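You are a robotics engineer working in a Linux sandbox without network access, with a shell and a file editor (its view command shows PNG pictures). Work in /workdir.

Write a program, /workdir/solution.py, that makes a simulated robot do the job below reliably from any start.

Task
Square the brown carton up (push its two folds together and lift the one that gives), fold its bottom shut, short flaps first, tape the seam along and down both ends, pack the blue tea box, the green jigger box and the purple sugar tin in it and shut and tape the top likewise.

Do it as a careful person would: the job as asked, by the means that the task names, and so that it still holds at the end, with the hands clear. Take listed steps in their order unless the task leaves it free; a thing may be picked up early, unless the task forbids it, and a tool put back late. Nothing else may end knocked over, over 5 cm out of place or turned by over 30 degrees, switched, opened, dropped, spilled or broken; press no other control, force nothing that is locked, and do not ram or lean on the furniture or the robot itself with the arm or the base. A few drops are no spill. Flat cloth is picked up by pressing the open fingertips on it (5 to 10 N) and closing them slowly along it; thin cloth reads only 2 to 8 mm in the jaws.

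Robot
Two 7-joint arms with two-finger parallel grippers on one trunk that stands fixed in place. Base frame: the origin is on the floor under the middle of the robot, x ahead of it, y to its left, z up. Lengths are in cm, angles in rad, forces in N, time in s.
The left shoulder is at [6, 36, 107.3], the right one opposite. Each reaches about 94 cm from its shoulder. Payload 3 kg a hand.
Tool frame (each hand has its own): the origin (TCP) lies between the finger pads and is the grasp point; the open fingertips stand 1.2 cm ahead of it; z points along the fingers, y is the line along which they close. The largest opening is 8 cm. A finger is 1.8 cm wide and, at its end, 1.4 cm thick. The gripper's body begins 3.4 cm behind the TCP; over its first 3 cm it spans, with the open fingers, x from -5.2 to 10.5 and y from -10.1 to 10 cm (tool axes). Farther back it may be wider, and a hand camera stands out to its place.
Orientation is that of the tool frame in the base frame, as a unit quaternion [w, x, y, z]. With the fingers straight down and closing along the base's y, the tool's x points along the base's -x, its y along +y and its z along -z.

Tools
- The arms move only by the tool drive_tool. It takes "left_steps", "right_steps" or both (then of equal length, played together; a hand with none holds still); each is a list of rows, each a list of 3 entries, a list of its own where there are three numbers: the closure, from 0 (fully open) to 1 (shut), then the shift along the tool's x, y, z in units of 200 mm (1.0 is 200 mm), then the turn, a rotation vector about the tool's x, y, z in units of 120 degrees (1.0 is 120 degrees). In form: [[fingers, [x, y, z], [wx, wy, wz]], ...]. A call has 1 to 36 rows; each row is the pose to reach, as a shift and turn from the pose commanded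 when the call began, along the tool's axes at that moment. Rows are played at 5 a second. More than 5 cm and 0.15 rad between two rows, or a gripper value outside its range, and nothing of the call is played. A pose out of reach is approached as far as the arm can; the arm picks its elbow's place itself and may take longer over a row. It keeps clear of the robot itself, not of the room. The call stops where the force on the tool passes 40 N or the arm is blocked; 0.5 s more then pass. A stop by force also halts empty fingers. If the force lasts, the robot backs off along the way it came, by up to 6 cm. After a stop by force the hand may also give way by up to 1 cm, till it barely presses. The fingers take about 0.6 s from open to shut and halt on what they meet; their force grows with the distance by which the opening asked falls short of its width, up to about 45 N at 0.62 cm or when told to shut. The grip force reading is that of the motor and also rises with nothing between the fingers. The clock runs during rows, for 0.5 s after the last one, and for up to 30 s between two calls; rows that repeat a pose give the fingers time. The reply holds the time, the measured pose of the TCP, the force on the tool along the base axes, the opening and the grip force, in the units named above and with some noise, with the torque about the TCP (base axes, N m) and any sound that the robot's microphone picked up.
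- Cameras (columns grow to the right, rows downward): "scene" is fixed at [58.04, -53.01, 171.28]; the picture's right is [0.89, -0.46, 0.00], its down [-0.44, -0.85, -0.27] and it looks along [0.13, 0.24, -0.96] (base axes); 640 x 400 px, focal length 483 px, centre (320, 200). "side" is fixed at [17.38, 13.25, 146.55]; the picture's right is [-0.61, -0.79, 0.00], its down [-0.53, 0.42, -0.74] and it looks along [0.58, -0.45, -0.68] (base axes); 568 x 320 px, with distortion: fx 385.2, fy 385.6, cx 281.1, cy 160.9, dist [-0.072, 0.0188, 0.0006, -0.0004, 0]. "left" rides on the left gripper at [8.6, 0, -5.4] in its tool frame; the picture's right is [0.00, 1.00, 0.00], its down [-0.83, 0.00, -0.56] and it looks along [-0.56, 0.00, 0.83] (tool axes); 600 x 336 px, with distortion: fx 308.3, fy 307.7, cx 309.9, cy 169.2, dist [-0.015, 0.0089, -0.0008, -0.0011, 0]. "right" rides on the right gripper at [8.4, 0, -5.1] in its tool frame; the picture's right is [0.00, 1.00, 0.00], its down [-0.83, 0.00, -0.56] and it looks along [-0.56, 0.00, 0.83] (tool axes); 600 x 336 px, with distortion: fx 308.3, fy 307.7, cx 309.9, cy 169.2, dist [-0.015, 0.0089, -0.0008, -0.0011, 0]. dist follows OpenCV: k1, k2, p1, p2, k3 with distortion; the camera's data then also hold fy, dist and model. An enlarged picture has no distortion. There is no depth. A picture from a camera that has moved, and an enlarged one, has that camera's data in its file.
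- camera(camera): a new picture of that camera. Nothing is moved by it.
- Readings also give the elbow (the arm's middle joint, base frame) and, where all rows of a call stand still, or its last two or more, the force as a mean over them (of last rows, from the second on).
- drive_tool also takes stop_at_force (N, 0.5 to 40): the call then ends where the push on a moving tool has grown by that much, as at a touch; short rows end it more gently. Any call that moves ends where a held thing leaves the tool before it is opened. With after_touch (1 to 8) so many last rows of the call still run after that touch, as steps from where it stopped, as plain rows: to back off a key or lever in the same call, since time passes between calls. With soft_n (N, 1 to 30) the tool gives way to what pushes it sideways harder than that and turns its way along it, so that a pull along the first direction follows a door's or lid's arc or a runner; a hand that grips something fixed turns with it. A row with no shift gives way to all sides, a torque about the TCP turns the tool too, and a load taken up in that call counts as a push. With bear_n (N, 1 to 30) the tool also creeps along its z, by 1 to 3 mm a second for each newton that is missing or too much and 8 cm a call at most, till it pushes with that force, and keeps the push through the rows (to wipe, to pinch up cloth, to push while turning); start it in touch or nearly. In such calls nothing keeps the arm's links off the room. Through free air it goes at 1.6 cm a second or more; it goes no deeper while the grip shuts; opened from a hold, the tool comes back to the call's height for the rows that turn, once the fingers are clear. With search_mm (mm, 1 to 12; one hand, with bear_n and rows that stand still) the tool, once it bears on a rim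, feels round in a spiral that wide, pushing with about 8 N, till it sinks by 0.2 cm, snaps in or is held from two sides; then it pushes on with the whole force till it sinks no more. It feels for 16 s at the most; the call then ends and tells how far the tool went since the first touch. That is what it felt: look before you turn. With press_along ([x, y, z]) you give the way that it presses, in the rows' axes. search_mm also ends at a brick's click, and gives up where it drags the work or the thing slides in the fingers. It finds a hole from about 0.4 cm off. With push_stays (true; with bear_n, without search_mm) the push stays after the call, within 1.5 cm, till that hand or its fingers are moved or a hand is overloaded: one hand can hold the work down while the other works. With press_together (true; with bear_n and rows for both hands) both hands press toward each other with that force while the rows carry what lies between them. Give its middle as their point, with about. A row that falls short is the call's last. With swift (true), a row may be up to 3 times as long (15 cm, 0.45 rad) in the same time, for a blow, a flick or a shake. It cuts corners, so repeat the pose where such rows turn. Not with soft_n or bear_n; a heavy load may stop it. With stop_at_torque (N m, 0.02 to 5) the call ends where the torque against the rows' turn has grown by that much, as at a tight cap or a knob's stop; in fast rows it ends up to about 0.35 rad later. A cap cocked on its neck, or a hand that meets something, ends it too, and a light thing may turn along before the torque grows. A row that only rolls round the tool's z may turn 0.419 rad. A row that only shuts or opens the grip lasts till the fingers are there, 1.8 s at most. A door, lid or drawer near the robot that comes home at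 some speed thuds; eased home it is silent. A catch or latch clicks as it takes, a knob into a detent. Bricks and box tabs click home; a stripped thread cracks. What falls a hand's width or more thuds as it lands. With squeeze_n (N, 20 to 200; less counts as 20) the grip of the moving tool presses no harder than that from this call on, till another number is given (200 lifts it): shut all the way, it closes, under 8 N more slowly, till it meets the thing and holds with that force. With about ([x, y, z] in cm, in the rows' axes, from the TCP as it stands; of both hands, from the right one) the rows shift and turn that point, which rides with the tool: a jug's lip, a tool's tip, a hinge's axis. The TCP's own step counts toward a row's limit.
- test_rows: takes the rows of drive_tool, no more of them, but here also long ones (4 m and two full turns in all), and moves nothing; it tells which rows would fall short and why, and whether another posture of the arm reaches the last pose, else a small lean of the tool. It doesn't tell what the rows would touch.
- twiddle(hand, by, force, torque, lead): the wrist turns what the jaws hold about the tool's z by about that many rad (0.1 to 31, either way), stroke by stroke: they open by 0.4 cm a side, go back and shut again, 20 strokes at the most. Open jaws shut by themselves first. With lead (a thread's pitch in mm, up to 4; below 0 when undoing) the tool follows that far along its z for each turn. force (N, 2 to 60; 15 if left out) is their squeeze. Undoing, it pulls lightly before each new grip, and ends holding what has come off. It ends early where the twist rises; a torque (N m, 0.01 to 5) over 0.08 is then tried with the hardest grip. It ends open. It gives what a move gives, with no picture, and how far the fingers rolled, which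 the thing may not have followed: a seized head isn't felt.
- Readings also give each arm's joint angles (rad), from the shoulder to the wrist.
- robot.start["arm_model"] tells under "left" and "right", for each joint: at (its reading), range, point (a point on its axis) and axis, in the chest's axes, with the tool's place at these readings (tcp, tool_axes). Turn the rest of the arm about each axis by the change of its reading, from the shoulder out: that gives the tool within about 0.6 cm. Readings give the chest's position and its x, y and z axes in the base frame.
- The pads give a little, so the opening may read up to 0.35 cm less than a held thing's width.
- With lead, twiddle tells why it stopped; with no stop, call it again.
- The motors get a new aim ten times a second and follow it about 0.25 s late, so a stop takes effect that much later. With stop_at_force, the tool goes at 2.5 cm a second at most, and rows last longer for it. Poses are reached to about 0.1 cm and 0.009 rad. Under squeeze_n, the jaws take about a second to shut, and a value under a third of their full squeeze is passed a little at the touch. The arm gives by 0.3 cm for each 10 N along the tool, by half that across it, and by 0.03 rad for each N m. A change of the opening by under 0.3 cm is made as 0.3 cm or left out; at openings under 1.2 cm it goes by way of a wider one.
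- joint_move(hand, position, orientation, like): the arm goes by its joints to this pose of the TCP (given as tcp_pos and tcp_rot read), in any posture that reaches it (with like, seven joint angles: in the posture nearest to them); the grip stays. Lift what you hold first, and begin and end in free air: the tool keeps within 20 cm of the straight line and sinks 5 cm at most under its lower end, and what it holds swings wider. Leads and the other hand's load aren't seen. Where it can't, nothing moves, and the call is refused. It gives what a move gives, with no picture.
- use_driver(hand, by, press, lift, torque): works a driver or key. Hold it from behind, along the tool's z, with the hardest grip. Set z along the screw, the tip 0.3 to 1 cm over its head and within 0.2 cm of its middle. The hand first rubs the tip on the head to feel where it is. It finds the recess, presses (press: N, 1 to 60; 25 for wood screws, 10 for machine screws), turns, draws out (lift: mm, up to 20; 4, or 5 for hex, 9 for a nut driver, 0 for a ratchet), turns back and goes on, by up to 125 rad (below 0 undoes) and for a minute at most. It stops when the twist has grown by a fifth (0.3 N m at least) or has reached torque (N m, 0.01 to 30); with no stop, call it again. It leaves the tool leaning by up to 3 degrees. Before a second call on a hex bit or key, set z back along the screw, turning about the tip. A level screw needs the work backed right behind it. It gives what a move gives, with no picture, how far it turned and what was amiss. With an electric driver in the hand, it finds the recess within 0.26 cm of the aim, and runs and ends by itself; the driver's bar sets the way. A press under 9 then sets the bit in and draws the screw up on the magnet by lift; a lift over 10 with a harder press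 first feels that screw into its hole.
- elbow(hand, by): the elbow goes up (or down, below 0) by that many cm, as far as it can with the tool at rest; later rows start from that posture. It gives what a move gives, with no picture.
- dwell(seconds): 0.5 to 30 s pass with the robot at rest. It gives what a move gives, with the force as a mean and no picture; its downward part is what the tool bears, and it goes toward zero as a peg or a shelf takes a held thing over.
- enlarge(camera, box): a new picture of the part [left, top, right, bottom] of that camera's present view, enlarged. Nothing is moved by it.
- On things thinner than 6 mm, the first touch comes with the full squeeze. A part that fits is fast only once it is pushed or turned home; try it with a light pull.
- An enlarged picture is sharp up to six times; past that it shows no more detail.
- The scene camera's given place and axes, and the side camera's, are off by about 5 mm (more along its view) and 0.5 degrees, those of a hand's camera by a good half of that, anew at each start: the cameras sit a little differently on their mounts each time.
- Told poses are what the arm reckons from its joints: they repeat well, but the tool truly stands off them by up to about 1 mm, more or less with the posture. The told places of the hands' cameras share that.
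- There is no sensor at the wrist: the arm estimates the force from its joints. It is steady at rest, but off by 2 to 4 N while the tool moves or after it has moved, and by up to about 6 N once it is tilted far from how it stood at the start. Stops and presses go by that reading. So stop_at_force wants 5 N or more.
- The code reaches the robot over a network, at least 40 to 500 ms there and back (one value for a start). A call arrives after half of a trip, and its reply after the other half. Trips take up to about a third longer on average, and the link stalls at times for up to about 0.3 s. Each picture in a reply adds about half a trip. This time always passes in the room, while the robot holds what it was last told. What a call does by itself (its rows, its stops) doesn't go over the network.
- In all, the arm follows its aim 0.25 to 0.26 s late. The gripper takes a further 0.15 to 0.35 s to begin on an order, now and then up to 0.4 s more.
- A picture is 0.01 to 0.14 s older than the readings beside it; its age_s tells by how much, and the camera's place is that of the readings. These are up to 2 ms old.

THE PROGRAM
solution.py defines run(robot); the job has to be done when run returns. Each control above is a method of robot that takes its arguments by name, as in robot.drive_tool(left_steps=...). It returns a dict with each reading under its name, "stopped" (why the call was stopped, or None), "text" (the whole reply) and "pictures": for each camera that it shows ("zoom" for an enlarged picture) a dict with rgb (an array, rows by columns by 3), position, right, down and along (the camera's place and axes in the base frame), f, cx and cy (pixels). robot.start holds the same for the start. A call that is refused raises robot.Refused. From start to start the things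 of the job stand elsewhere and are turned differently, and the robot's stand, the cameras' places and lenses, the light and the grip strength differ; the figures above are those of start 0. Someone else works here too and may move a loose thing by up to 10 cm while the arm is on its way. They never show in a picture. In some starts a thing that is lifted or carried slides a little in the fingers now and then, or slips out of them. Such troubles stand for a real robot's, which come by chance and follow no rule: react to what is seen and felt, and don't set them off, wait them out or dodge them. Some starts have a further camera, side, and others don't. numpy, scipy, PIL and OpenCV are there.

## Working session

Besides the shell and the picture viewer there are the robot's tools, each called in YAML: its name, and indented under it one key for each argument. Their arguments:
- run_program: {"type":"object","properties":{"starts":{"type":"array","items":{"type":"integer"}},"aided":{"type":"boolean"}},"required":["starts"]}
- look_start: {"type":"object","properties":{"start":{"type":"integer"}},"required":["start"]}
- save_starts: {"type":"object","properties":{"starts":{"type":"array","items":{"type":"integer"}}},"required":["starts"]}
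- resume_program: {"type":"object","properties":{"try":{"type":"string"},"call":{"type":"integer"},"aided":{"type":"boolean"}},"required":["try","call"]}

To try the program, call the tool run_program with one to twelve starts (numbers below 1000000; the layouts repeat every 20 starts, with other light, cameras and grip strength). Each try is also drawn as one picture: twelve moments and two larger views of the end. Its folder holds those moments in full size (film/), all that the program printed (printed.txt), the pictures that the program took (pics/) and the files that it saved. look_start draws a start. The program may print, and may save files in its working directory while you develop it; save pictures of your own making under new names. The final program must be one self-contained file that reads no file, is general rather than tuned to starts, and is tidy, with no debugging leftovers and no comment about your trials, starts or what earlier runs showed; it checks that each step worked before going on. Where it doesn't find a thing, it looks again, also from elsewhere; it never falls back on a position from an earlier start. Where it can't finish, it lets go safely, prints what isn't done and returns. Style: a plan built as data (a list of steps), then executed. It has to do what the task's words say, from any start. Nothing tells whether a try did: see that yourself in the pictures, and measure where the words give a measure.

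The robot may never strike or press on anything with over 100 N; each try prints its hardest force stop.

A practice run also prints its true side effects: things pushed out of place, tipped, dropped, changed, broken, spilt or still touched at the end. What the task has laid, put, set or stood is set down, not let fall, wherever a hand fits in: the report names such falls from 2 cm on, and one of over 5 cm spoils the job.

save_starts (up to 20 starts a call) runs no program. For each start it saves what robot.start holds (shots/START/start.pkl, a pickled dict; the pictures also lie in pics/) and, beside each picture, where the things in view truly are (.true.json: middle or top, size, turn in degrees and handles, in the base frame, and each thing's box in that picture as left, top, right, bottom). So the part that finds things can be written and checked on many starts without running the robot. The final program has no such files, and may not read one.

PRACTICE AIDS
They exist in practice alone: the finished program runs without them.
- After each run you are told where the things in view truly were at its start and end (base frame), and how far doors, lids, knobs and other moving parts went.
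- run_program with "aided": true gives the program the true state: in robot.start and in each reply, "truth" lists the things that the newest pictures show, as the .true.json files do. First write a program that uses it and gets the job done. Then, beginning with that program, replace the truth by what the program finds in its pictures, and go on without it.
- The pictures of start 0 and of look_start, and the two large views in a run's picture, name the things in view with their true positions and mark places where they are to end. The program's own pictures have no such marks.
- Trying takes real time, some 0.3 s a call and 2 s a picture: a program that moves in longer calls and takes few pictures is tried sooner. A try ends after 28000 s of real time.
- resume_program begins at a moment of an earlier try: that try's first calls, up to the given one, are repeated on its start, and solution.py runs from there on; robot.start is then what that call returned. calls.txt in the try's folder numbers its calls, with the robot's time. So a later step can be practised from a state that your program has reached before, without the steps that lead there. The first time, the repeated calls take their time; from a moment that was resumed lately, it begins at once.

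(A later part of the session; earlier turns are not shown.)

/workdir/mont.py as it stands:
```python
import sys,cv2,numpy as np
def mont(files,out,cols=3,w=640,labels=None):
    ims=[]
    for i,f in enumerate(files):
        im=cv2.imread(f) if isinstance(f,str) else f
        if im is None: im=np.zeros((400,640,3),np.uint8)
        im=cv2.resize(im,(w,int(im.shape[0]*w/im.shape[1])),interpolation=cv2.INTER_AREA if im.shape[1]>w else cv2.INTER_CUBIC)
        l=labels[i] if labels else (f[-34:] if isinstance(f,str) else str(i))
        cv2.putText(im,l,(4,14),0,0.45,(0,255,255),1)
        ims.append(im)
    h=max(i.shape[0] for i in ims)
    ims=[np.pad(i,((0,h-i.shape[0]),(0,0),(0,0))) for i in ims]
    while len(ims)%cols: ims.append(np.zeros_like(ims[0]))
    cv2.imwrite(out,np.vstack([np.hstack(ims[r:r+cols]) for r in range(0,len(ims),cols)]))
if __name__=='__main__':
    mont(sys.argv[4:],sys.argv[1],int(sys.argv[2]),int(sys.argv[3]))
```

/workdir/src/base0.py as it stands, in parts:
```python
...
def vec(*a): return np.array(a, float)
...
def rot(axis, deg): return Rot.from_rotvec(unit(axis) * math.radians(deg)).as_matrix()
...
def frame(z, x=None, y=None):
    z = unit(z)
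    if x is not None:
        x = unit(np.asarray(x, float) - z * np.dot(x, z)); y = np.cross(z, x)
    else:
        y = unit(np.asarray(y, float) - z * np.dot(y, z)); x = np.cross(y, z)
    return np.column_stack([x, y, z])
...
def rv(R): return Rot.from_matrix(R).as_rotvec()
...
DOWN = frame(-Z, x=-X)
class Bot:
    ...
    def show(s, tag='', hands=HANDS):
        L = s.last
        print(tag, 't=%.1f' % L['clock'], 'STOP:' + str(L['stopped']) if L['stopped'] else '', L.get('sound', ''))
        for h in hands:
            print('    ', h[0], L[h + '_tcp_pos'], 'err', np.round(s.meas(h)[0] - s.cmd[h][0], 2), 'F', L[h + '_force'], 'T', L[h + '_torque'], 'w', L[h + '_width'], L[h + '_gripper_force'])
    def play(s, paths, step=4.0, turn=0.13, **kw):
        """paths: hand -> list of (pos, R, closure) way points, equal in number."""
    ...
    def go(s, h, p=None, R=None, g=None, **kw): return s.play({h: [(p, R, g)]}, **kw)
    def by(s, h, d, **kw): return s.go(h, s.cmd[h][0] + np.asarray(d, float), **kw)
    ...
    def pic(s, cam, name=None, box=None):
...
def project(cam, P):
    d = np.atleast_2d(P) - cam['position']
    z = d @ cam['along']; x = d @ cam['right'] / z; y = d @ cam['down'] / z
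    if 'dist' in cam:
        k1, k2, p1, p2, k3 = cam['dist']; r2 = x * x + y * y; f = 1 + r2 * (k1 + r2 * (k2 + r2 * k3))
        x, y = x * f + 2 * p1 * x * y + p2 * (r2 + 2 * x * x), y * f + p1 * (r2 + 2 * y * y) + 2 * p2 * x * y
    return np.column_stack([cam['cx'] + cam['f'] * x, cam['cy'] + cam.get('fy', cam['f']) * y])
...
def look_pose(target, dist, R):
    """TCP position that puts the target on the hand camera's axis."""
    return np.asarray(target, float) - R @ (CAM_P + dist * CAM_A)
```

```bash
cd /workdir; R=runs/003_start4; python3 mont.py v/a.png 2 900 $R/{placard,plac,gun_top,gun_s1,gun_s1z,gun_s2,gun_s2z}.png $R/film/11_21s.png; python3 -c "
import cv2;print(cv2.imread('$R/gun_s1z.png').shape,cv2.imread('$R/film/11_21s.png').shape)"; cat $R/gun_s1z.json
```

```text
(332, 600, 3) (400, 640, 3)
{"position": [75.04, -39.83, 93.94], "right": [0.8647, 0.5023, 0.0002], "down": [0.3274, -0.5638, 0.7583], "along": [0.3809, -0.6556, -0.6519], "f": 783.0, "cx": 299.3, "cy": 176.4, "age_s": 0.048}
```

View /workdir/v/a.png

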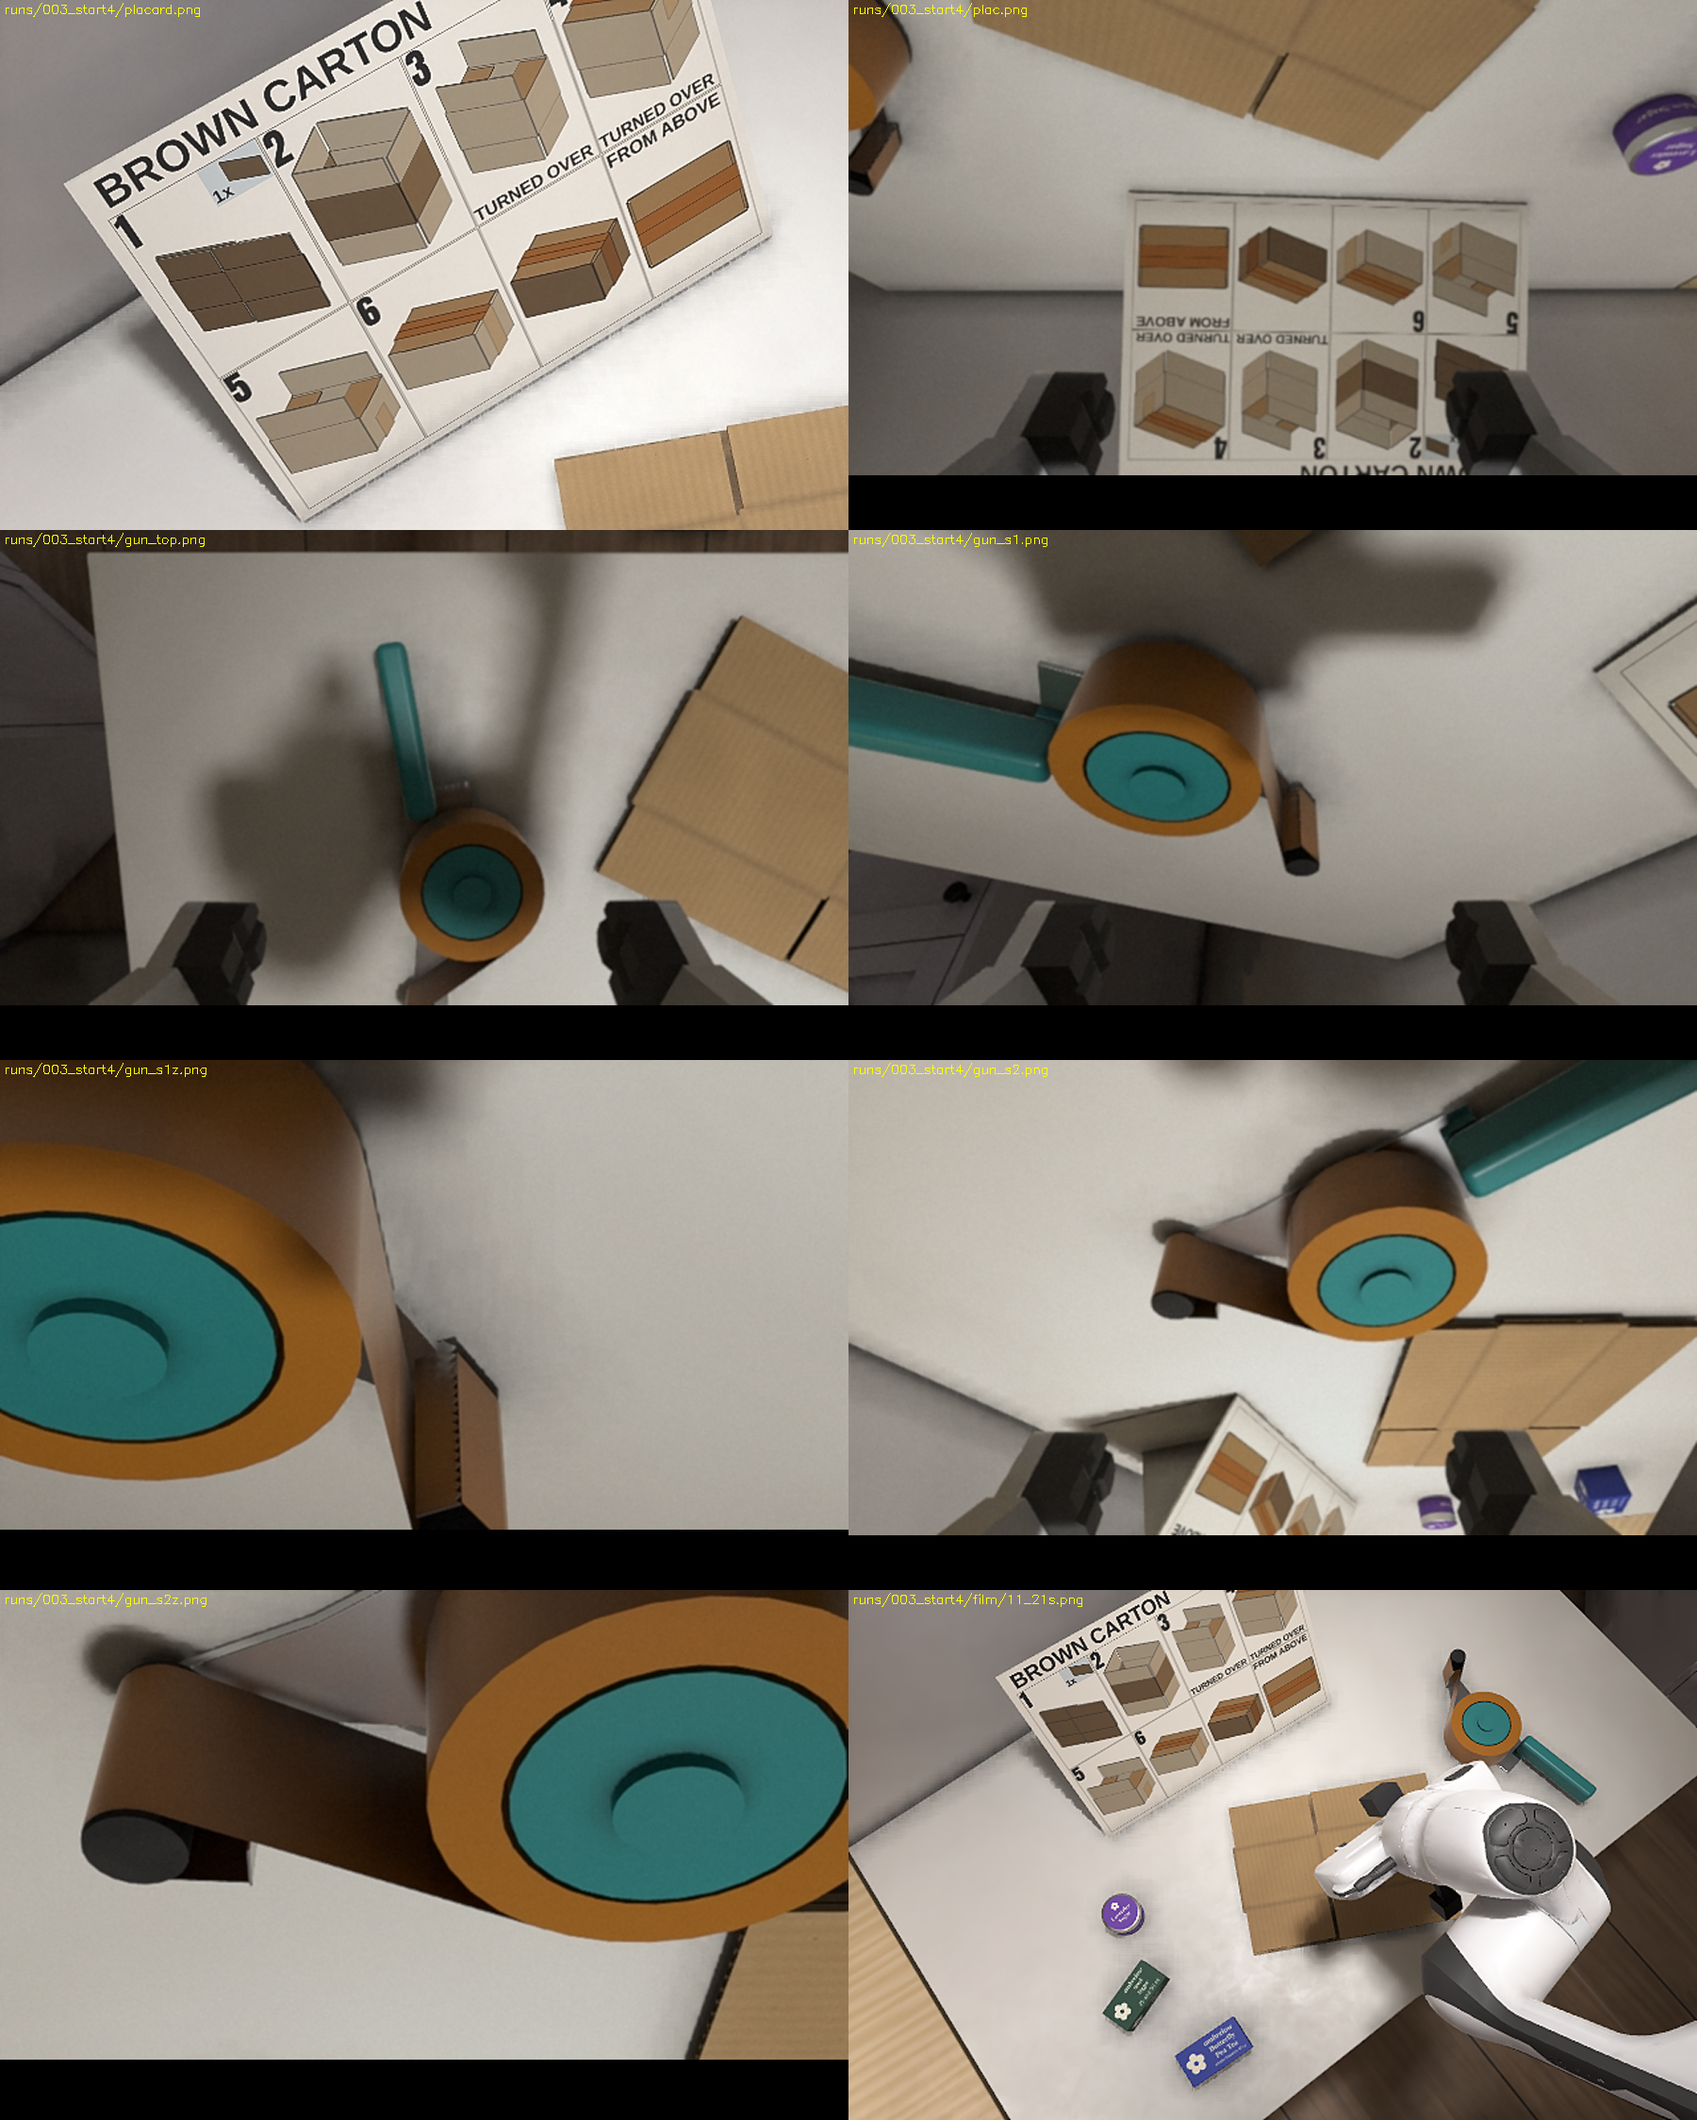

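```bash
cd /workdir; cat > src/kin0.py <<'E'
class Arm:
    """Joint model of one arm."""
    def __init__(s, model, chest):
        s.q0 = np.array(model['at']); s.lo, s.hi = np.array(model['range']).T
        s.pt = np.array(model['point']) + chest; s.ax = np.array(model['axis']); s.ax /= np.linalg.norm(s.ax, axis=1)[:, None]
        s.tcp = np.array(model['tcp']) + chest
        u, _, vt = np.linalg.svd(np.array(model['tool_axes']).T); s.R0 = u @ vt
        s.K = np.array([[[0, -a[2], a[1]], [a[2], 0, -a[0]], [-a[1], a[0], 0]] for a in s.ax]); s.K2 = s.K @ s.K
    def fk(s, q):
        d = q - s.q0; E = np.eye(3) + np.sin(d)[:, None, None] * s.K + (1 - np.cos(d))[:, None, None] * s.K2
        R = np.eye(3); t = np.zeros(3); P = np.empty((7, 3)); A = np.empty((7, 3))
        for i in range(7):
            P[i] = R @ s.pt[i] + t; A[i] = R @ s.ax[i]
            R = R @ E[i]; t = P[i] - R @ s.pt[i]
        return R @ s.tcp + t, R @ s.R0, P, A
    def ik(s, p, R, q, n=60, margin=0.05, centre=0.0):
        q = np.array(q, float); lo, hi = s.lo + margin, s.hi - margin; mid = (lo + hi) / 2
        for it in range(n):
            pc, Rc, P, A = s.fk(q)
            e = np.r_[(p - pc) / 30, rv(R @ Rc.T)]
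            if np.linalg.norm(e) < 1e-3 and (not centre or it > n * 0.6): break
            J = np.vstack([(np.cross(A, pc - P) / 30).T, A.T])
            free = np.ones(7)
            for _ in range(2):
                Jf = J * free; Ji = Jf.T @ np.linalg.inv(Jf @ Jf.T + 2e-3 * np.eye(6))
                dq = Ji @ e
                if centre and it < n * 0.6:
                    u = (q - mid) / (hi - lo) * 2
                    dq += (np.eye(7) - Ji @ Jf) @ (-centre * u ** 5 * free)
                blocked = ((q <= lo) & (dq < 0)) | ((q >= hi) & (dq > 0))
                if not blocked.any(): break
                free[blocked] = 0
            q = np.clip(q + dq * min(1, 0.4 / max(1e-9, np.abs(dq).max())), lo, hi)
        pc, Rc, _, _ = s.fk(q)
        return q, np.linalg.norm(p - pc) + 30 * np.linalg.norm(rv(R @ Rc.T))
E
cat > src/e2.py <<'E'
def run(robot):
    b = Bot(robot)
    G = vec(75,-60.1,76.9)
    b.go('right', vec(60,-55,105))
    R = rot(Z,90) @ DOWN
    b.go('right', vec(66,-58,100), R)
    R = rot(Y,-34) @ rot(Z,170) @ DOWN
    b.go('right', look_pose(G+vec(-1,0,0), 34, R), R); b.show('down',['right']); b.pic('right','g1')
    b.pic('right','g1z',[150,20,450,200])
    b.go('right', look_pose(G+vec(11,1,0), 22, R), R); b.show('down',['right']); b.pic('right','g2')
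    b.pic('right','g2z',[230,110,390,210])
    b.go('right', look_pose(G+vec(-6,-2,0), 24, R), R); b.show('down',['right']); b.pic('right','g3')
    b.go('right', vec(66,-58,104), rot(Z,90) @ DOWN)
    b.go('right', vec(62,-45,100), DOWN)
    R = rot(Z,-90) @ rot(Y,-25) @ DOWN
    b.go('right', look_pose(G+vec(-3,-2,0), 30, R)+vec(0,0,3), R); b.show('side',['right']); b.pic('right','g4'); b.pic('right','g4z',[200,80,450,200])
    b.go('right', look_pose(G+vec(7,0,0), 30, R)+vec(0,0,3), R); b.show('side',['right']); b.pic('right','g5'); b.pic('right','g5z',[200,80,450,200])
E
cat src/base0.py src/kin0.py src/e2.py > solution.py
```

```text
(no output)
```

run_program:
  starts: [4]

```text
start 4: the program ran to its end; ended at 25 s after 18 calls; force stops 0; side effects: none; picture: runs/004_start4/film.png
truly, at the start (base frame, cm): brown carton middle [78.0, -22.6, 74.2], turned -117.0 degrees; blue tea box middle [64.0, 3.1, 76.1], turned -93.0 degrees; brown carton inside top [74.0, -20.6, 80.8], turned -117.0 degrees; green jigger box middle [76.9, 7.6, 76.1], turned -71.0 degrees; purple sugar tin middle [87.8, 2.7, 76.0], turned -83.0 degrees; brown carton back bottom flap middle [64.7, -30.5, 75.0], turned to 0.0 degrees (shut 90.0, open 0.0); brown carton back wall middle [72.2, -34.2, 75.0], turned to 178.0 degrees (shut 90.0, open 0.0); brown carton right wall middle [70.9, -36.9, 74.4], turned to 2.0 degrees (shut 90.0, open 0.0); brown carton back top flap middle [79.7, -38.0, 75.0], turned to 0.0 degrees (shut 90.0, open 0.0); brown carton front bottom flap middle [70.5, -18.8, 74.2], turned to 0.0 degrees (shut 90.0, open 0.0); brown carton left bottom flap middle [72.2, -16.3, 74.8], turned to 0.0 degrees (shut 90.0, open 0.0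); brown carton left wall middle [79.4, -19.9, 74.8], turned to 2.0 degrees (shut 90.0, open 0.0); teal tape gun middle [75.0, -60.1, 76.9], turned 10.0 degrees; brown carton front top flap middle [85.5, -26.3, 74.2], turned to 0.0 degrees (shut 90.0, open 0.0); brown carton left top flap middle [86.5, -23.5, 74.8], turned to 0.0 degrees (shut 90.0, open 0.0)
truly, at the end (base frame, cm): brown carton middle [78.0, -22.6, 74.2], turned -117.0 degrees; blue tea box middle [64.0, 3.1, 76.1], turned -93.0 degrees; brown carton inside top [74.0, -20.6, 80.8], turned -117.0 degrees; green jigger box middle [76.9, 7.6, 76.1], turned -71.0 degrees; purple sugar tin middle [87.8, 2.7, 76.0], turned -83.0 degrees; brown carton back top flap middle [79.7, -38.0, 75.0], turned to 0.0 degrees (shut 90.0, open 0.0); teal tape gun middle [75.0, -60.1, 76.9], turned 10.0 degrees; brown carton back wall middle [72.2, -34.2, 75.0], turned to 178.0 degrees (shut 90.0, open 0.0); brown carton right wall middle [70.9, -36.9, 74.4], turned to 2.0 degrees (shut 90.0, open 0.0); brown carton front top flap middle [85.5, -26.3, 74.2], turned to 0.0 degrees (shut 90.0, open 0.0); brown carton left top flap middle [86.5, -23.5, 74.8], turned to 0.0 degrees (shut 90.0, open 0.0); brown carton back bottom flap middle [64.7, -30.5, 75.0], turned to 0.0 degrees (shut 90.0, open 0.0); brown carton left wall middle [79.4, -19.9, 74.8], turned to 2.0 degrees (shut 90.0, open 0.0); brown carton front bottom flap middle [70.5, -18.8, 74.2], turned to 0.0 degrees (shut 90.0, open 0.0); leaflet middle [108.1, -23.4, 87.3], turned -93.0 degrees; brown carton left bottom flap middle [72.2, -16.3, 74.8], turned to 0.0 degrees (shut 90.0, open 0.0)
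truly, parts that move: brown carton back bottom flap turns from 90 (shut) to 0 (open) degrees: 0 at the start, 0 to 0 on the way, 0 at the end; brown carton back wall turns from 90 (shut) to 0 (open) degrees: 178 at the start, 178 to 178 on the way, 178 at the end; brown carton right wall turns from 90 (shut) to 0 (open) degrees: 2 at the start, 2 to 2 on the way, 2 at the end; brown carton back top flap turns from 90 (shut) to 0 (open) degrees: 0 at the start, 0 to 0 on the way, 0 at the end; brown carton front bottom flap turns from 90 (shut) to 0 (open) degrees: 0 at the start, 0 to 0 on the way, 0 at the end; brown carton left bottom flap turns from 90 (shut) to 0 (open) degrees: 0 at the start, 0 to 0 on the way, 0 at the end; brown carton left wall turns from 90 (shut) to 0 (open) degrees: 2 at the start, 2 to 2 on the way, 2 at the end; brown carton front top flap turns from 90 (shut) to 0 (open) degrees: 0 at the start, 0 to 0 on the way, 0 at the end
down t=8.2  
     r [69.92, -61.95, 101.66] err [ 0. -0. -0.] F [1.2, 0.4, 0.7] T [0.03, 0.25, -0.08] w 8.01 0.0
down t=10.4  
     r [82.02, -59.78, 89.75] err [ 0.06 -0.01  0.03] F [1.7, 0.6, 0.7] T [-0.06, 0.28, -0.14] w 8.01 0.1
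down t=12.5  
     r [64.97, -62.87, 91.65] err [ 0.02  0.1  -0.06] F [1.7, 0.4, -0.3] T [0.0, 0.12, -0.08] w 8.01 0.1
side t=22.5  
     r [72.0, -46.22, 94.06] err [0.   0.05 0.02] F [-0.8, 1.7, 1.0] T [-0.04, -0.12, 0.11] w 8.01 0.1
side t=24.2  
     r [82.04, -44.24, 94.09] err [0.04 0.03 0.05] F [-0.5, 0.9, 2.0] T [0.12, -0.01, 0.03] w 8.01 0.0
```

```bash
cd /workdir; cat > tools.py <<'E'
import sys,json,glob,os
exec(open('/workdir/src/base0.py').read()); exec(open('/workdir/src/kin0.py').read())
from mont import mont
def load(name):
    name=name[:-4] if name.endswith('.png') else name
    c={k:(np.array(v) if isinstance(v,list) else v) for k,v in json.load(open(name+'.json')).items()}
    c['rgb']=cv2.imread(name+'.png')[...,::-1].copy(); return c
def ortho(c,o,u,v,ur,vr,s=30,grid=2,gain=1.0):
    U,V=np.meshgrid(np.arange(ur[0],ur[1],1/s),np.arange(vr[1],vr[0],-1/s))
    P=o+U.reshape(-1,1)*u+V.reshape(-1,1)*v
    uv=project(c,P).reshape(*U.shape,2).astype(np.float32)
    im=cv2.remap(c['rgb'],uv[...,0]-.5,uv[...,1]-.5,cv2.INTER_CUBIC)[...,::-1]
    im=np.clip(im*float(gain),0,255).astype(np.uint8).copy(); ov=im.copy()
    if grid:
        for a in np.arange(math.ceil(ur[0]/grid)*grid,ur[1],grid):
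            x=int(round((a-ur[0])*s)); cv2.line(ov,(x,0),(x,9999),(255,255,0),1); cv2.putText(im,'%g'%a,(x+1,im.shape[0]-3),0,.4,(0,0,255));cv2.putText(ov,'%g'%a,(x+1,im.shape[0]-3),0,.4,(0,0,255))
        for a in np.arange(math.ceil(vr[0]/grid)*grid,vr[1],grid):
            y=int(round((vr[1]-a)*s)); cv2.line(ov,(0,y),(9999,y),(255,255,0),1); cv2.putText(im,'%g'%a,(1,y-2),0,.4,(0,0,255));cv2.putText(ov,'%g'%a,(1,y-2),0,.4,(0,0,255))
    return cv2.addWeighted(im,.7,ov,.3,0)
def lastrun(k=0): return sorted(glob.glob('/workdir/runs/*'),key=lambda d:int(os.path.basename(d).split('_')[0]))[-1-k]
E
python3 - <<'E'
from tools import *
R=lastrun(); u=rot(Z,10)@X; v=rot(Z,10)@Y; o=vec(75,-60.1,79.6)
a=ortho(load(R+'/g1'),o,u,v,(-18,18),(-8,8),45,2,1.5)
b=ortho(load(R+'/g2z'),o,u,v,(6,18),(-4,6),67.5,1,1.6)
c=ortho(load(R+'/g3'),o,u,v,(-12,0),(-5,5),67.5,1,1.6)
cv2.imwrite('v/a.png',np.vstack([a,np.hstack([b,c])[:,:a.shape[1]]]))
mont([R+'/%s.png'%n for n in ['g2','g3','g4','g4z','g5','g5z']],'v/b.png',3,600)
E
```

```text
(no output)
```

View /workdir/v/a.png

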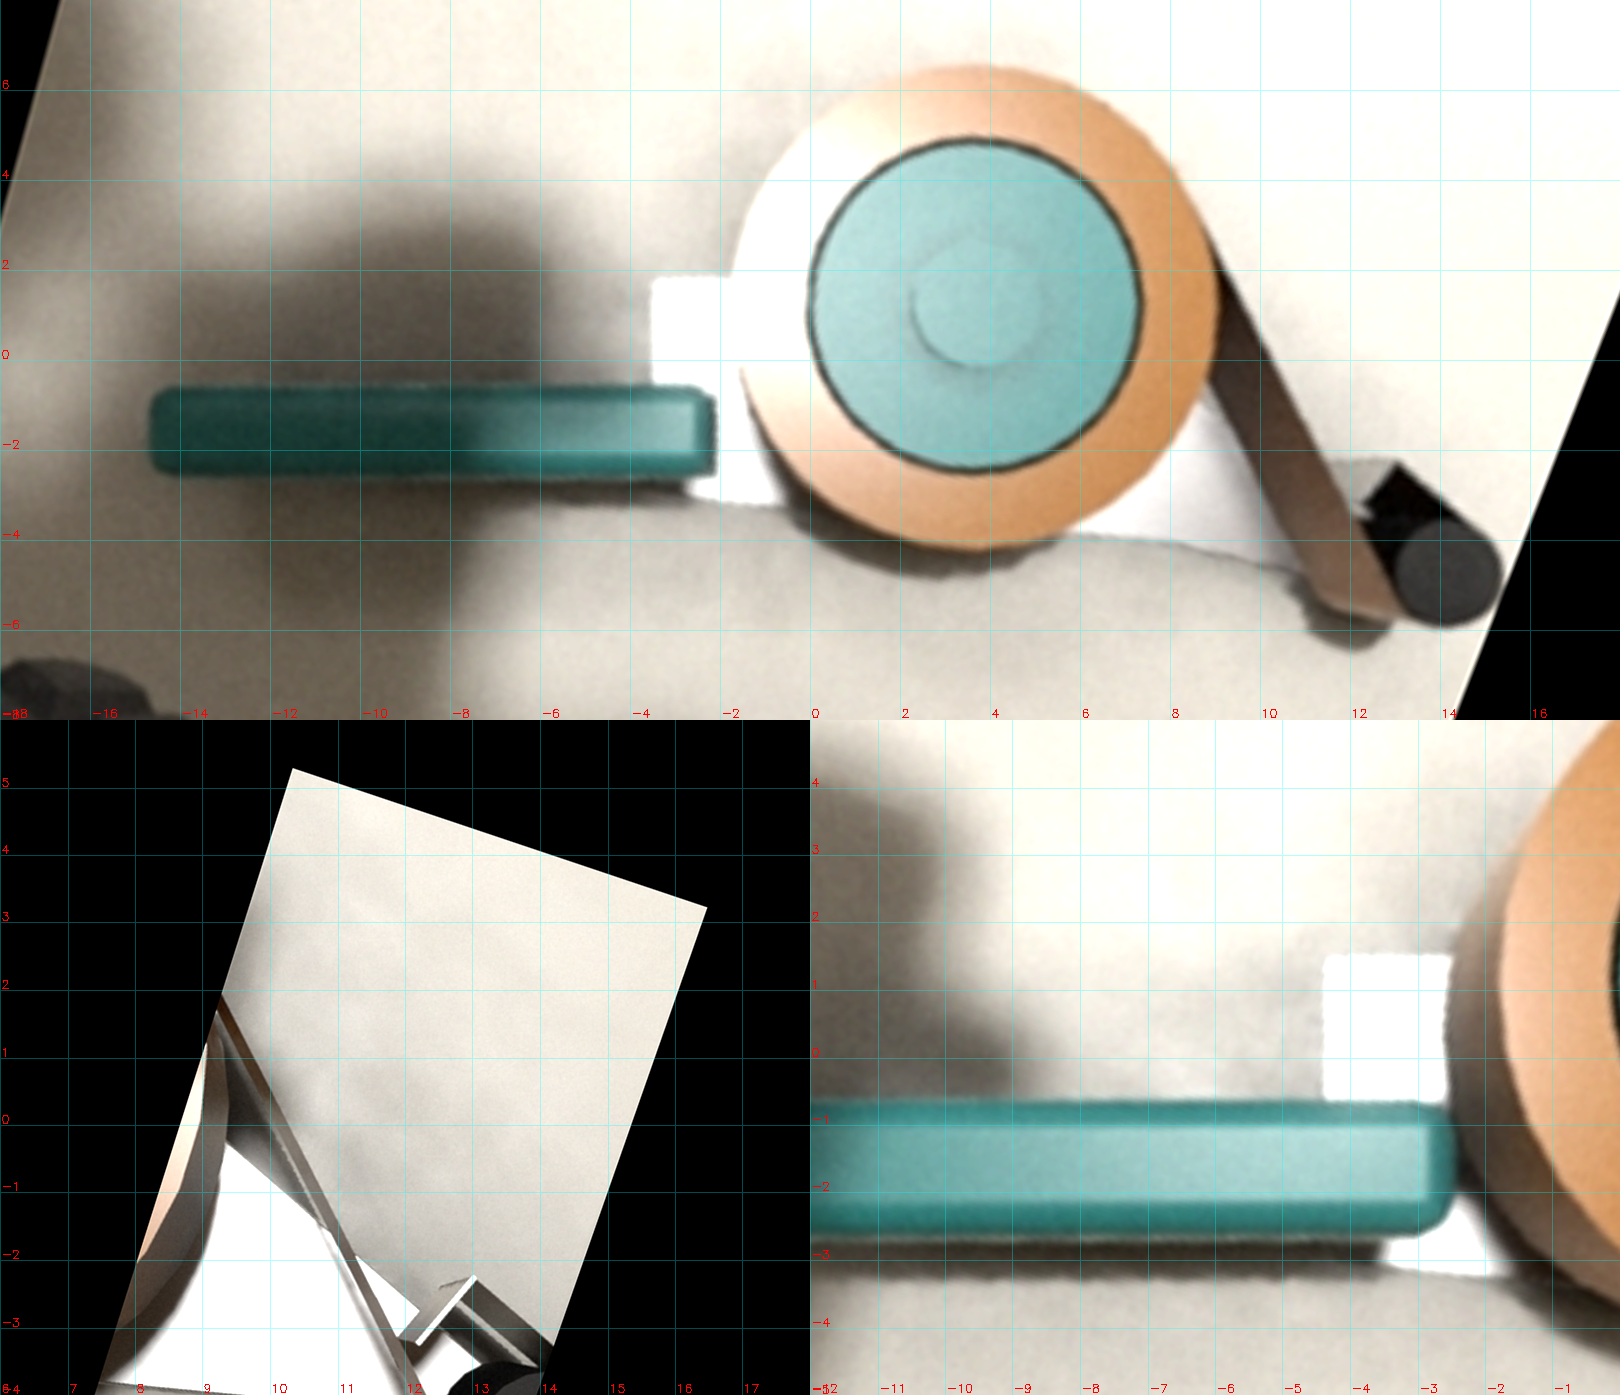

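View /workdir/v/b.png

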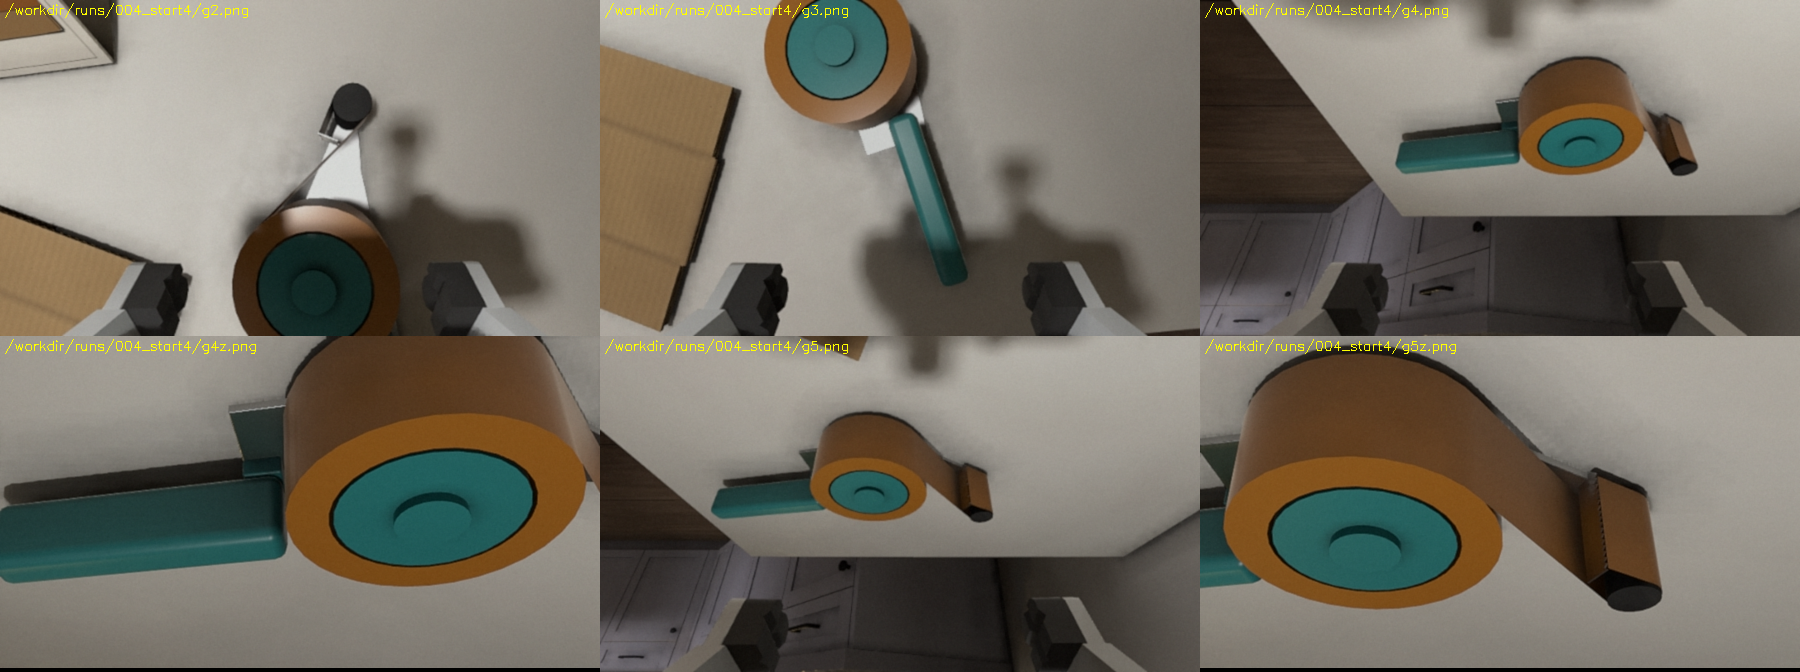

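```bash
cd /workdir
cat > src/dbg.py <<'E'
def state(b, tag=''):
    T = {}
    for cam in ('scene', 'side'):
        b.pic(cam, tag + '_' + cam if tag else None); T.update(b.truth)
    b.T = T
    print('==', tag, 't=%.0f' % b.last['clock'], '; '.join('%s %s' % (n[13:].replace(' flap', '').replace('bottom', 'B').replace('top', 'T'), t['now']) for n, t in T.items() if 'now' in t))
    for n, t in T.items():
        if n in ('brown carton', 'teal tape gun') or ('carton' not in n and 'box' not in n and 'tin' not in n and n != 'leaflet'): print('     ', {k: v for k, v in t.items() if k not in ('box', 'size')})
    return T
E
cat > src/e3.py <<'E'
def run(robot):
    b = Bot(robot)
    c = vec(65.2,-26.4,74.0); ex = rot(Z,-83) @ X; ey = np.cross(Z, ex)
    def W(x,y,z): return c + x*ex + y*ey + z*Z
    RL = rot(ey,-20) @ frame(-Z, x=-ex); RR = frame(-Z, x=ex)
    def tcp(tip, R, side): return tip - R @ vec(side*0.9, 0, 1.2)
    pl = tcp(W(-11.5,0,0.75), RL, -1); pr = tcp(W(24,0,0.15), RR, -1)
    b.play({'left': [(pl+Z*15, RL, .35), (pl+Z*2,), (pl,)], 'right': [(pr+Z*15, RR, .35), (pr+Z*2,), (pr,)]}); b.show('down')
    b.by('left', ex*1.8, step=.5); b.show('left in')
    b.by('right', -ex*3, step=.2, stop_at_force=8); b.show('right in')
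    state(b, 'a')
    p0 = b.cmd['right'][0]
    def arc(a, tilt):
        R = rot(ey, tilt) @ RR
        tip0 = p0 + RR @ vec(-.9,0,.6)
        a0 = math.radians(2); a = math.radians(a)
        tip = tip0 + 13*(math.cos(a)-math.cos(a0))*ex + 13*(math.sin(a)-math.sin(a0))*Z
        return tip - R @ vec(-.9,0,.6), R
    b.play({'right':[arc(a,0) for a in range(3,16)]}); b.show('15'); state(b,'b')
    b.play({'right':[arc(a,0) for a in range(16,46,2)]}); b.show('45'); state(b,'c')
    b.play({'right':[arc(a,(a-45)*.4) for a in range(46,76,2)]}); b.show('75'); state(b,'d')
    b.play({'right':[arc(a,(a-45)*.4) for a in range(76,92,2)]}); b.show('90'); state(b,'e')
    b.play({'right':[(b.cmd['right'][0]+ex*8,)],'left':[(b.cmd['left'][0]-ex*3+Z*6,)]}, step=.6); b.show('off'); state(b,'f')
    robot.dwell(seconds=10); state(b,'g')
E
cat src/base0.py src/kin0.py src/dbg.py src/e3.py > solution.py
```

```text
(no output)
```

run_program:
  starts: [7]
  aided: true

```text
start 7: the program ran to its end; ended at 43 s after 23 calls; force stops 0; side effects: none; picture: runs/005_start7/film.png
truly, at the start (base frame, cm): brown carton middle [65.2, -26.4, 74.2], turned -83.0 degrees; blue tea box middle [75.6, -5.8, 76.1], turned 95.0 degrees; brown carton inside top [60.8, -27.0, 80.8], turned -83.0 degrees; green jigger box middle [76.8, 15.2, 76.1], turned 19.0 degrees; purple sugar tin middle [66.3, 5.7, 76.0], turned 93.0 degrees; brown carton left bottom flap middle [56.9, -24.5, 74.8], turned to 0.0 degrees (shut 90.0, open 0.0); brown carton front bottom flap middle [56.9, -27.5, 74.2], turned to 0.0 degrees (shut 90.0, open 0.0); brown carton back bottom flap middle [58.6, -40.4, 75.0], turned to 0.0 degrees (shut 90.0, open 0.0); brown carton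 left wall middle [64.8, -23.4, 74.8], turned to 2.0 degrees (shut 90.0, open 0.0); brown carton right bottom flap middle [59.4, -43.3, 74.4], turned to -0.0 degrees (shut 90.0, open 0.0); brown carton back wall middle [66.9, -39.3, 75.0], turned to 178.0 degrees (shut 90.0, open 0.0); brown carton right wall middle [67.3, -42.3, 74.4], turned to 2.0 degrees (shut 90.0, open 0.0); brown carton left top flap middle [72.8, -22.4, 74.8], turned to 0.0 degrees (shut 90.0, open 0.0); brown carton front top flap middle [73.5, -25.3, 74.2], turned to 0.0 degrees (shut 90.0, open 0.0); brown carton back top flap middle [75.2, -38.2, 75.0], turned to 0.0 degrees (shut 90.0, open 0.0)
truly, at the end (base frame, cm): brown carton middle [65.4, -25.7, 74.2], turned -83.0 degrees; blue tea box middle [75.6, -5.8, 76.1], turned 95.0 degrees; brown carton inside top [61.0, -26.2, 80.8], turned -83.0 degrees; green jigger box middle [76.8, 15.2, 76.1], turned 19.0 degrees; purple sugar tin middle [66.3, 5.7, 76.0], turned 93.0 degrees; brown carton left wall middle [65.1, -22.7, 74.8], turned to 2.0 degrees (shut 90.0, open 0.0); brown carton right wall middle [67.2, -41.6, 74.4], turned to 2.0 degrees (shut 90.0, open 0.0); brown carton back wall middle [66.9, -38.6, 75.0], turned to 178.0 degrees (shut 90.0, open 0.0); brown carton left bottom flap middle [57.1, -23.6, 74.8], turned to 0.0 degrees (shut 90.0, open 0.0); brown carton left top flap middle [73.0, -21.8, 74.8], turned to 0.0 degrees (shut 90.0, open 0.0); brown carton right bottom flap middle [59.3, -42.5, 74.4], turned to -0.0 degrees (shut 90.0, open 0.0); brown carton right top flap middle [75.2, -40.7, 74.4], turned to -0.0 degrees (shut 90.0, open 0.0); brown carton back bottom flap middle [58.5, -39.5, 75.0], turned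 to 0.0 degrees (shut 90.0, open 0.0); brown carton back top flap middle [75.2, -37.6, 75.0], turned to 0.0 degrees (shut 90.0, open 0.0); brown carton front bottom flap middle [57.1, -26.6, 74.2], turned to 0.0 degrees (shut 90.0, open 0.0); brown carton front top flap middle [73.7, -24.7, 74.2], turned to 0.0 degrees (shut 90.0, open 0.0)
truly, parts that move: brown carton left bottom flap turns from 90 (shut) to 0 (open) degrees: 0 at the start, 0 to 0 on the way, 0 at the end; brown carton front bottom flap turns from 90 (shut) to 0 (open) degrees: 0 at the start, 0 to 0 on the way, 0 at the end; brown carton back bottom flap turns from 90 (shut) to 0 (open) degrees: 0 at the start, 0 to 0 on the way, 0 at the end; brown carton left wall turns from 90 (shut) to 0 (open) degrees: 2 at the start, 2 to 2 on the way, 2 at the end; brown carton right bottom flap turns from 90 (shut) to 0 (open) degrees: -0 at the start, -0 to -0 on the way, -0 at the end; brown carton back wall turns from 90 (shut) to 0 (open) degrees: 178 at the start, 178 to 178 on the way, 178 at the end; brown carton right wall turns from 90 (shut) to 0 (open) degrees: 2 at the start, 2 to 2 on the way, 2 at the end; brown carton left top flap turns from 90 (shut) to 0 (open) degrees: 0 at the start, 0 to 0 on the way, 0 at the end
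w': -83.0, 'tilt': 0, 'foot_top_z': [74.0, 74.3]}
      {'name': 'teal tape gun', 'centre': [75.0, -65.1, 76.9], 'yaw': 10.0, 'tilt': 0, 'foot_top_z': [74.0, 79.8], 'handles': [[66.1, -68.5, 76.9]]}
75 t=23.2  
     l [63.9, -15.32, 75.66] err [0.04 0.21 0.09] F [-2.1, 1.5, 0.4] T [-0.18, 0.02, 0.26] w 5.21 0.1
     r [66.81, -39.56, 87.18] err [ 0.03 -0.02 -0.02] F [0.0, -1.4, -2.7] T [0.25, -0.11, -0.13] w 5.21 0.1
== d t=23 left wall 2.0; left B 0.0; left T 0.0; back wall 178.0; right wall 2.0; front B 0.0; front T 0.0; back B 0.0; back T 0.0; right B -0.0
      {'name': 'brown carton', 'centre': [65.4, -25.7, 74.2], 'yaw': -83.0, 'tilt': 0, 'foot_top_z': [74.0, 74.3]}
      {'name': 'teal tape gun', 'centre': [75.0, -65.1, 76.9], 'yaw': 10.0, 'tilt': 0, 'foot_top_z': [74.0, 79.8], 'handles': [[66.1, -68.5, 76.9]]}
90 t=26.3  
     l [63.89, -15.32, 75.66] err [0.03 0.21 0.09] F [-2.3, 1.6, 0.1] T [-0.19, 0.04, 0.17] w 5.21 0.1
     r [66.39, -36.13, 87.63] err [ 0.05 -0.1   0.04] F [0.6, 1.0, -3.5] T [-0.14, 0.07, -0.02] w 5.21 0.0
== e t=26 left wall 2.0; left B 0.0; left T 0.0; back wall 178.0; front B 0.0; front T 0.0; right wall 2.0; back B 0.0; back T 0.0; right B -0.0
      {'name': 'brown carton', 'centre': [65.4, -25.7, 74.2], 'yaw': -83.0, 'tilt': 0, 'foot_top_z': [74.0, 74.3]}
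      {'name': 'teal tape gun', 'centre': [75.0, -65.1, 76.9], 'yaw': 10.0, 'tilt': 0, 'foot_top_z': [74.0, 79.8], 'handles': [[66.1, -68.5, 76.9]]}
off t=30.6  
     l [63.53, -12.36, 81.63] err [0.03 0.19 0.06] F [-1.9, 0.8, 0.0] T [-0.2, -0.05, 0.02] w 5.21 0.0
     r [67.3, -44.05, 87.54] err [-0.02 -0.08 -0.05] F [1.2, 0.0, -2.6] T [-0.03, 0.11, 0.01] w 5.21 0.0
== f t=31 left wall 2.0; right wall 2.0; back wall 178.0; left B 0.0; left T 0.0; right B -0.0; back B 0.0; back T 0.0; front B 0.0; front T 0.0
      {'name': 'brown carton', 'centre': [65.4, -25.7, 74.2], 'yaw': -83.0, 'tilt': 0, 'foot_top_z': [74.0, 74.3]}
      {'name': 'teal tape gun', 'centre': [75.0, -65.1, 76.9], 'yaw': 10.0, 'tilt': 0, 'foot_top_z': [74.0, 79.8], 'handles': [[66.1, -68.5, 76.9]]}
== g t=31 left wall 2.0; right wall 2.0; back wall 178.0; left B 0.0; left T 0.0; right B -0.0; back B 0.0; back T 0.0; front B 0.0; front T 0.0
      {'name': 'brown carton', 'centre': [65.4, -25.7, 74.2], 'yaw': -83.0, 'tilt': 0, 'foot_top_z': [74.0, 74.3]}
      {'name': 'teal tape gun', 'centre': [75.0, -65.1, 76.9], 'yaw': 10.0, 'tilt': 0, 'foot_top_z': [74.0, 79.8], 'handles': [[66.1, -68.5, 76.9]]}
```

```bash
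cd /workdir; R=$(ls -d runs/* | tail -1); grep -v "^      {" $R/printed.txt | head -24 | cut -c1-170; python3 mont.py v/a.png 2 800 $R/{a_scene,a_side,b_side,c_side}.png
```

```text
down t=4.5  
     l [63.67, -13.72, 75.59] err [0.02 0.02 0.02] F [-2.3, 0.5, -0.6] T [-0.01, 0.01, 0.11] w 5.21 0.1
     r [68.19, -51.06, 75.33] err [-0.04  0.05 -0.02] F [2.2, -0.6, -2.4] T [0.05, 0.14, 0.03] w 5.21 0.1
left in t=6.0  
     l [63.84, -15.47, 75.49] err [-0.02  0.06 -0.08] F [-1.8, 1.4, 0.9] T [-0.23, 0.02, 0.02] w 5.21 0.1
     r [68.19, -51.04, 75.35] err [-0.04  0.07 -0.  ] F [1.9, -0.7, -1.6] T [0.1, 0.14, 0.03] w 5.21 0.1
  stopped: stopped in row 16 (right hand): the force on the tool changed by as much as was asked; the commanded pose now lies on the row's line, as far along as the tool 
right in t=9.9 STOP:stopped in row 16 (right hand): the force on the tool changed by as much as was asked; the commanded pose now lies on the row's line, as far along as 
     l [63.88, -15.34, 75.7] err [0.02 0.19 0.13] F [-1.9, 1.2, 1.3] T [-0.23, 0.02, 0.16] w 5.21 0.1
     r [67.91, -48.78, 75.35] err [0. 0. 0.] F [-0.6, -0.2, -0.7] T [0.16, -0.18, -0.01] w 5.21 0.1
== a t=10 left wall 2.0; right wall 2.0; back wall 178.0; right B -0.0; left B 0.0; left T 0.0; back B 0.0; front B 0.0; front T 0.0; back T 0.0
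15 t=14.0  
     l [63.89, -15.31, 75.68] err [0.03 0.22 0.11] F [-2.2, 1.7, 1.4] T [-0.23, 0.03, 0.16] w 5.21 0.1
     r [67.93, -48.39, 78.28] err [ 0.07 -0.04  0.02] F [0.0, 0.2, -2.1] T [-0.02, -0.1, -0.06] w 5.21 0.0
== b t=14 left wall 2.0; back wall 178.0; left B 0.0; left T 0.0; right B -0.0; front B 0.0; back B 0.0; front T 0.0; back T 0.0; right wall 2.0
45 t=18.6  
     l [63.89, -15.31, 75.68] err [0.03 0.22 0.11] F [-2.0, 1.4, 0.6] T [-0.19, 0.03, 0.18] w 5.21 0.1
     r [67.45, -45.23, 83.93] err [-0.02 -0.06  0.  ] F [0.9, -0.6, -1.8] T [0.18, 0.0, 0.0] w 5.21 0.0
== c t=19 left wall 2.0; right wall 2.0; left B 0.0; left T 0.0; back wall 178.0; right B -0.0; front B 0.0; front T 0.0; back B 0.0; back T 0.0
75 t=23.2  
     l [63.9, -15.32, 75.66] err [0.04 0.21 0.09] F [-2.1, 1.5, 0.4] T [-0.18, 0.02, 0.26] w 5.21 0.1
     r [66.81, -39.56, 87.18] err [ 0.03 -0.02 -0.02] F [0.0, -1.4, -2.7] T [0.25, -0.11, -0.13] w 5.21 0.1
== d t=23 left wall 2.0; left B 0.0; left T 0.0; back wall 178.0; right wall 2.0; front B 0.0; front T 0.0; back B 0.0; back T 0.0; right B -0.0
90 t=26.3  
```

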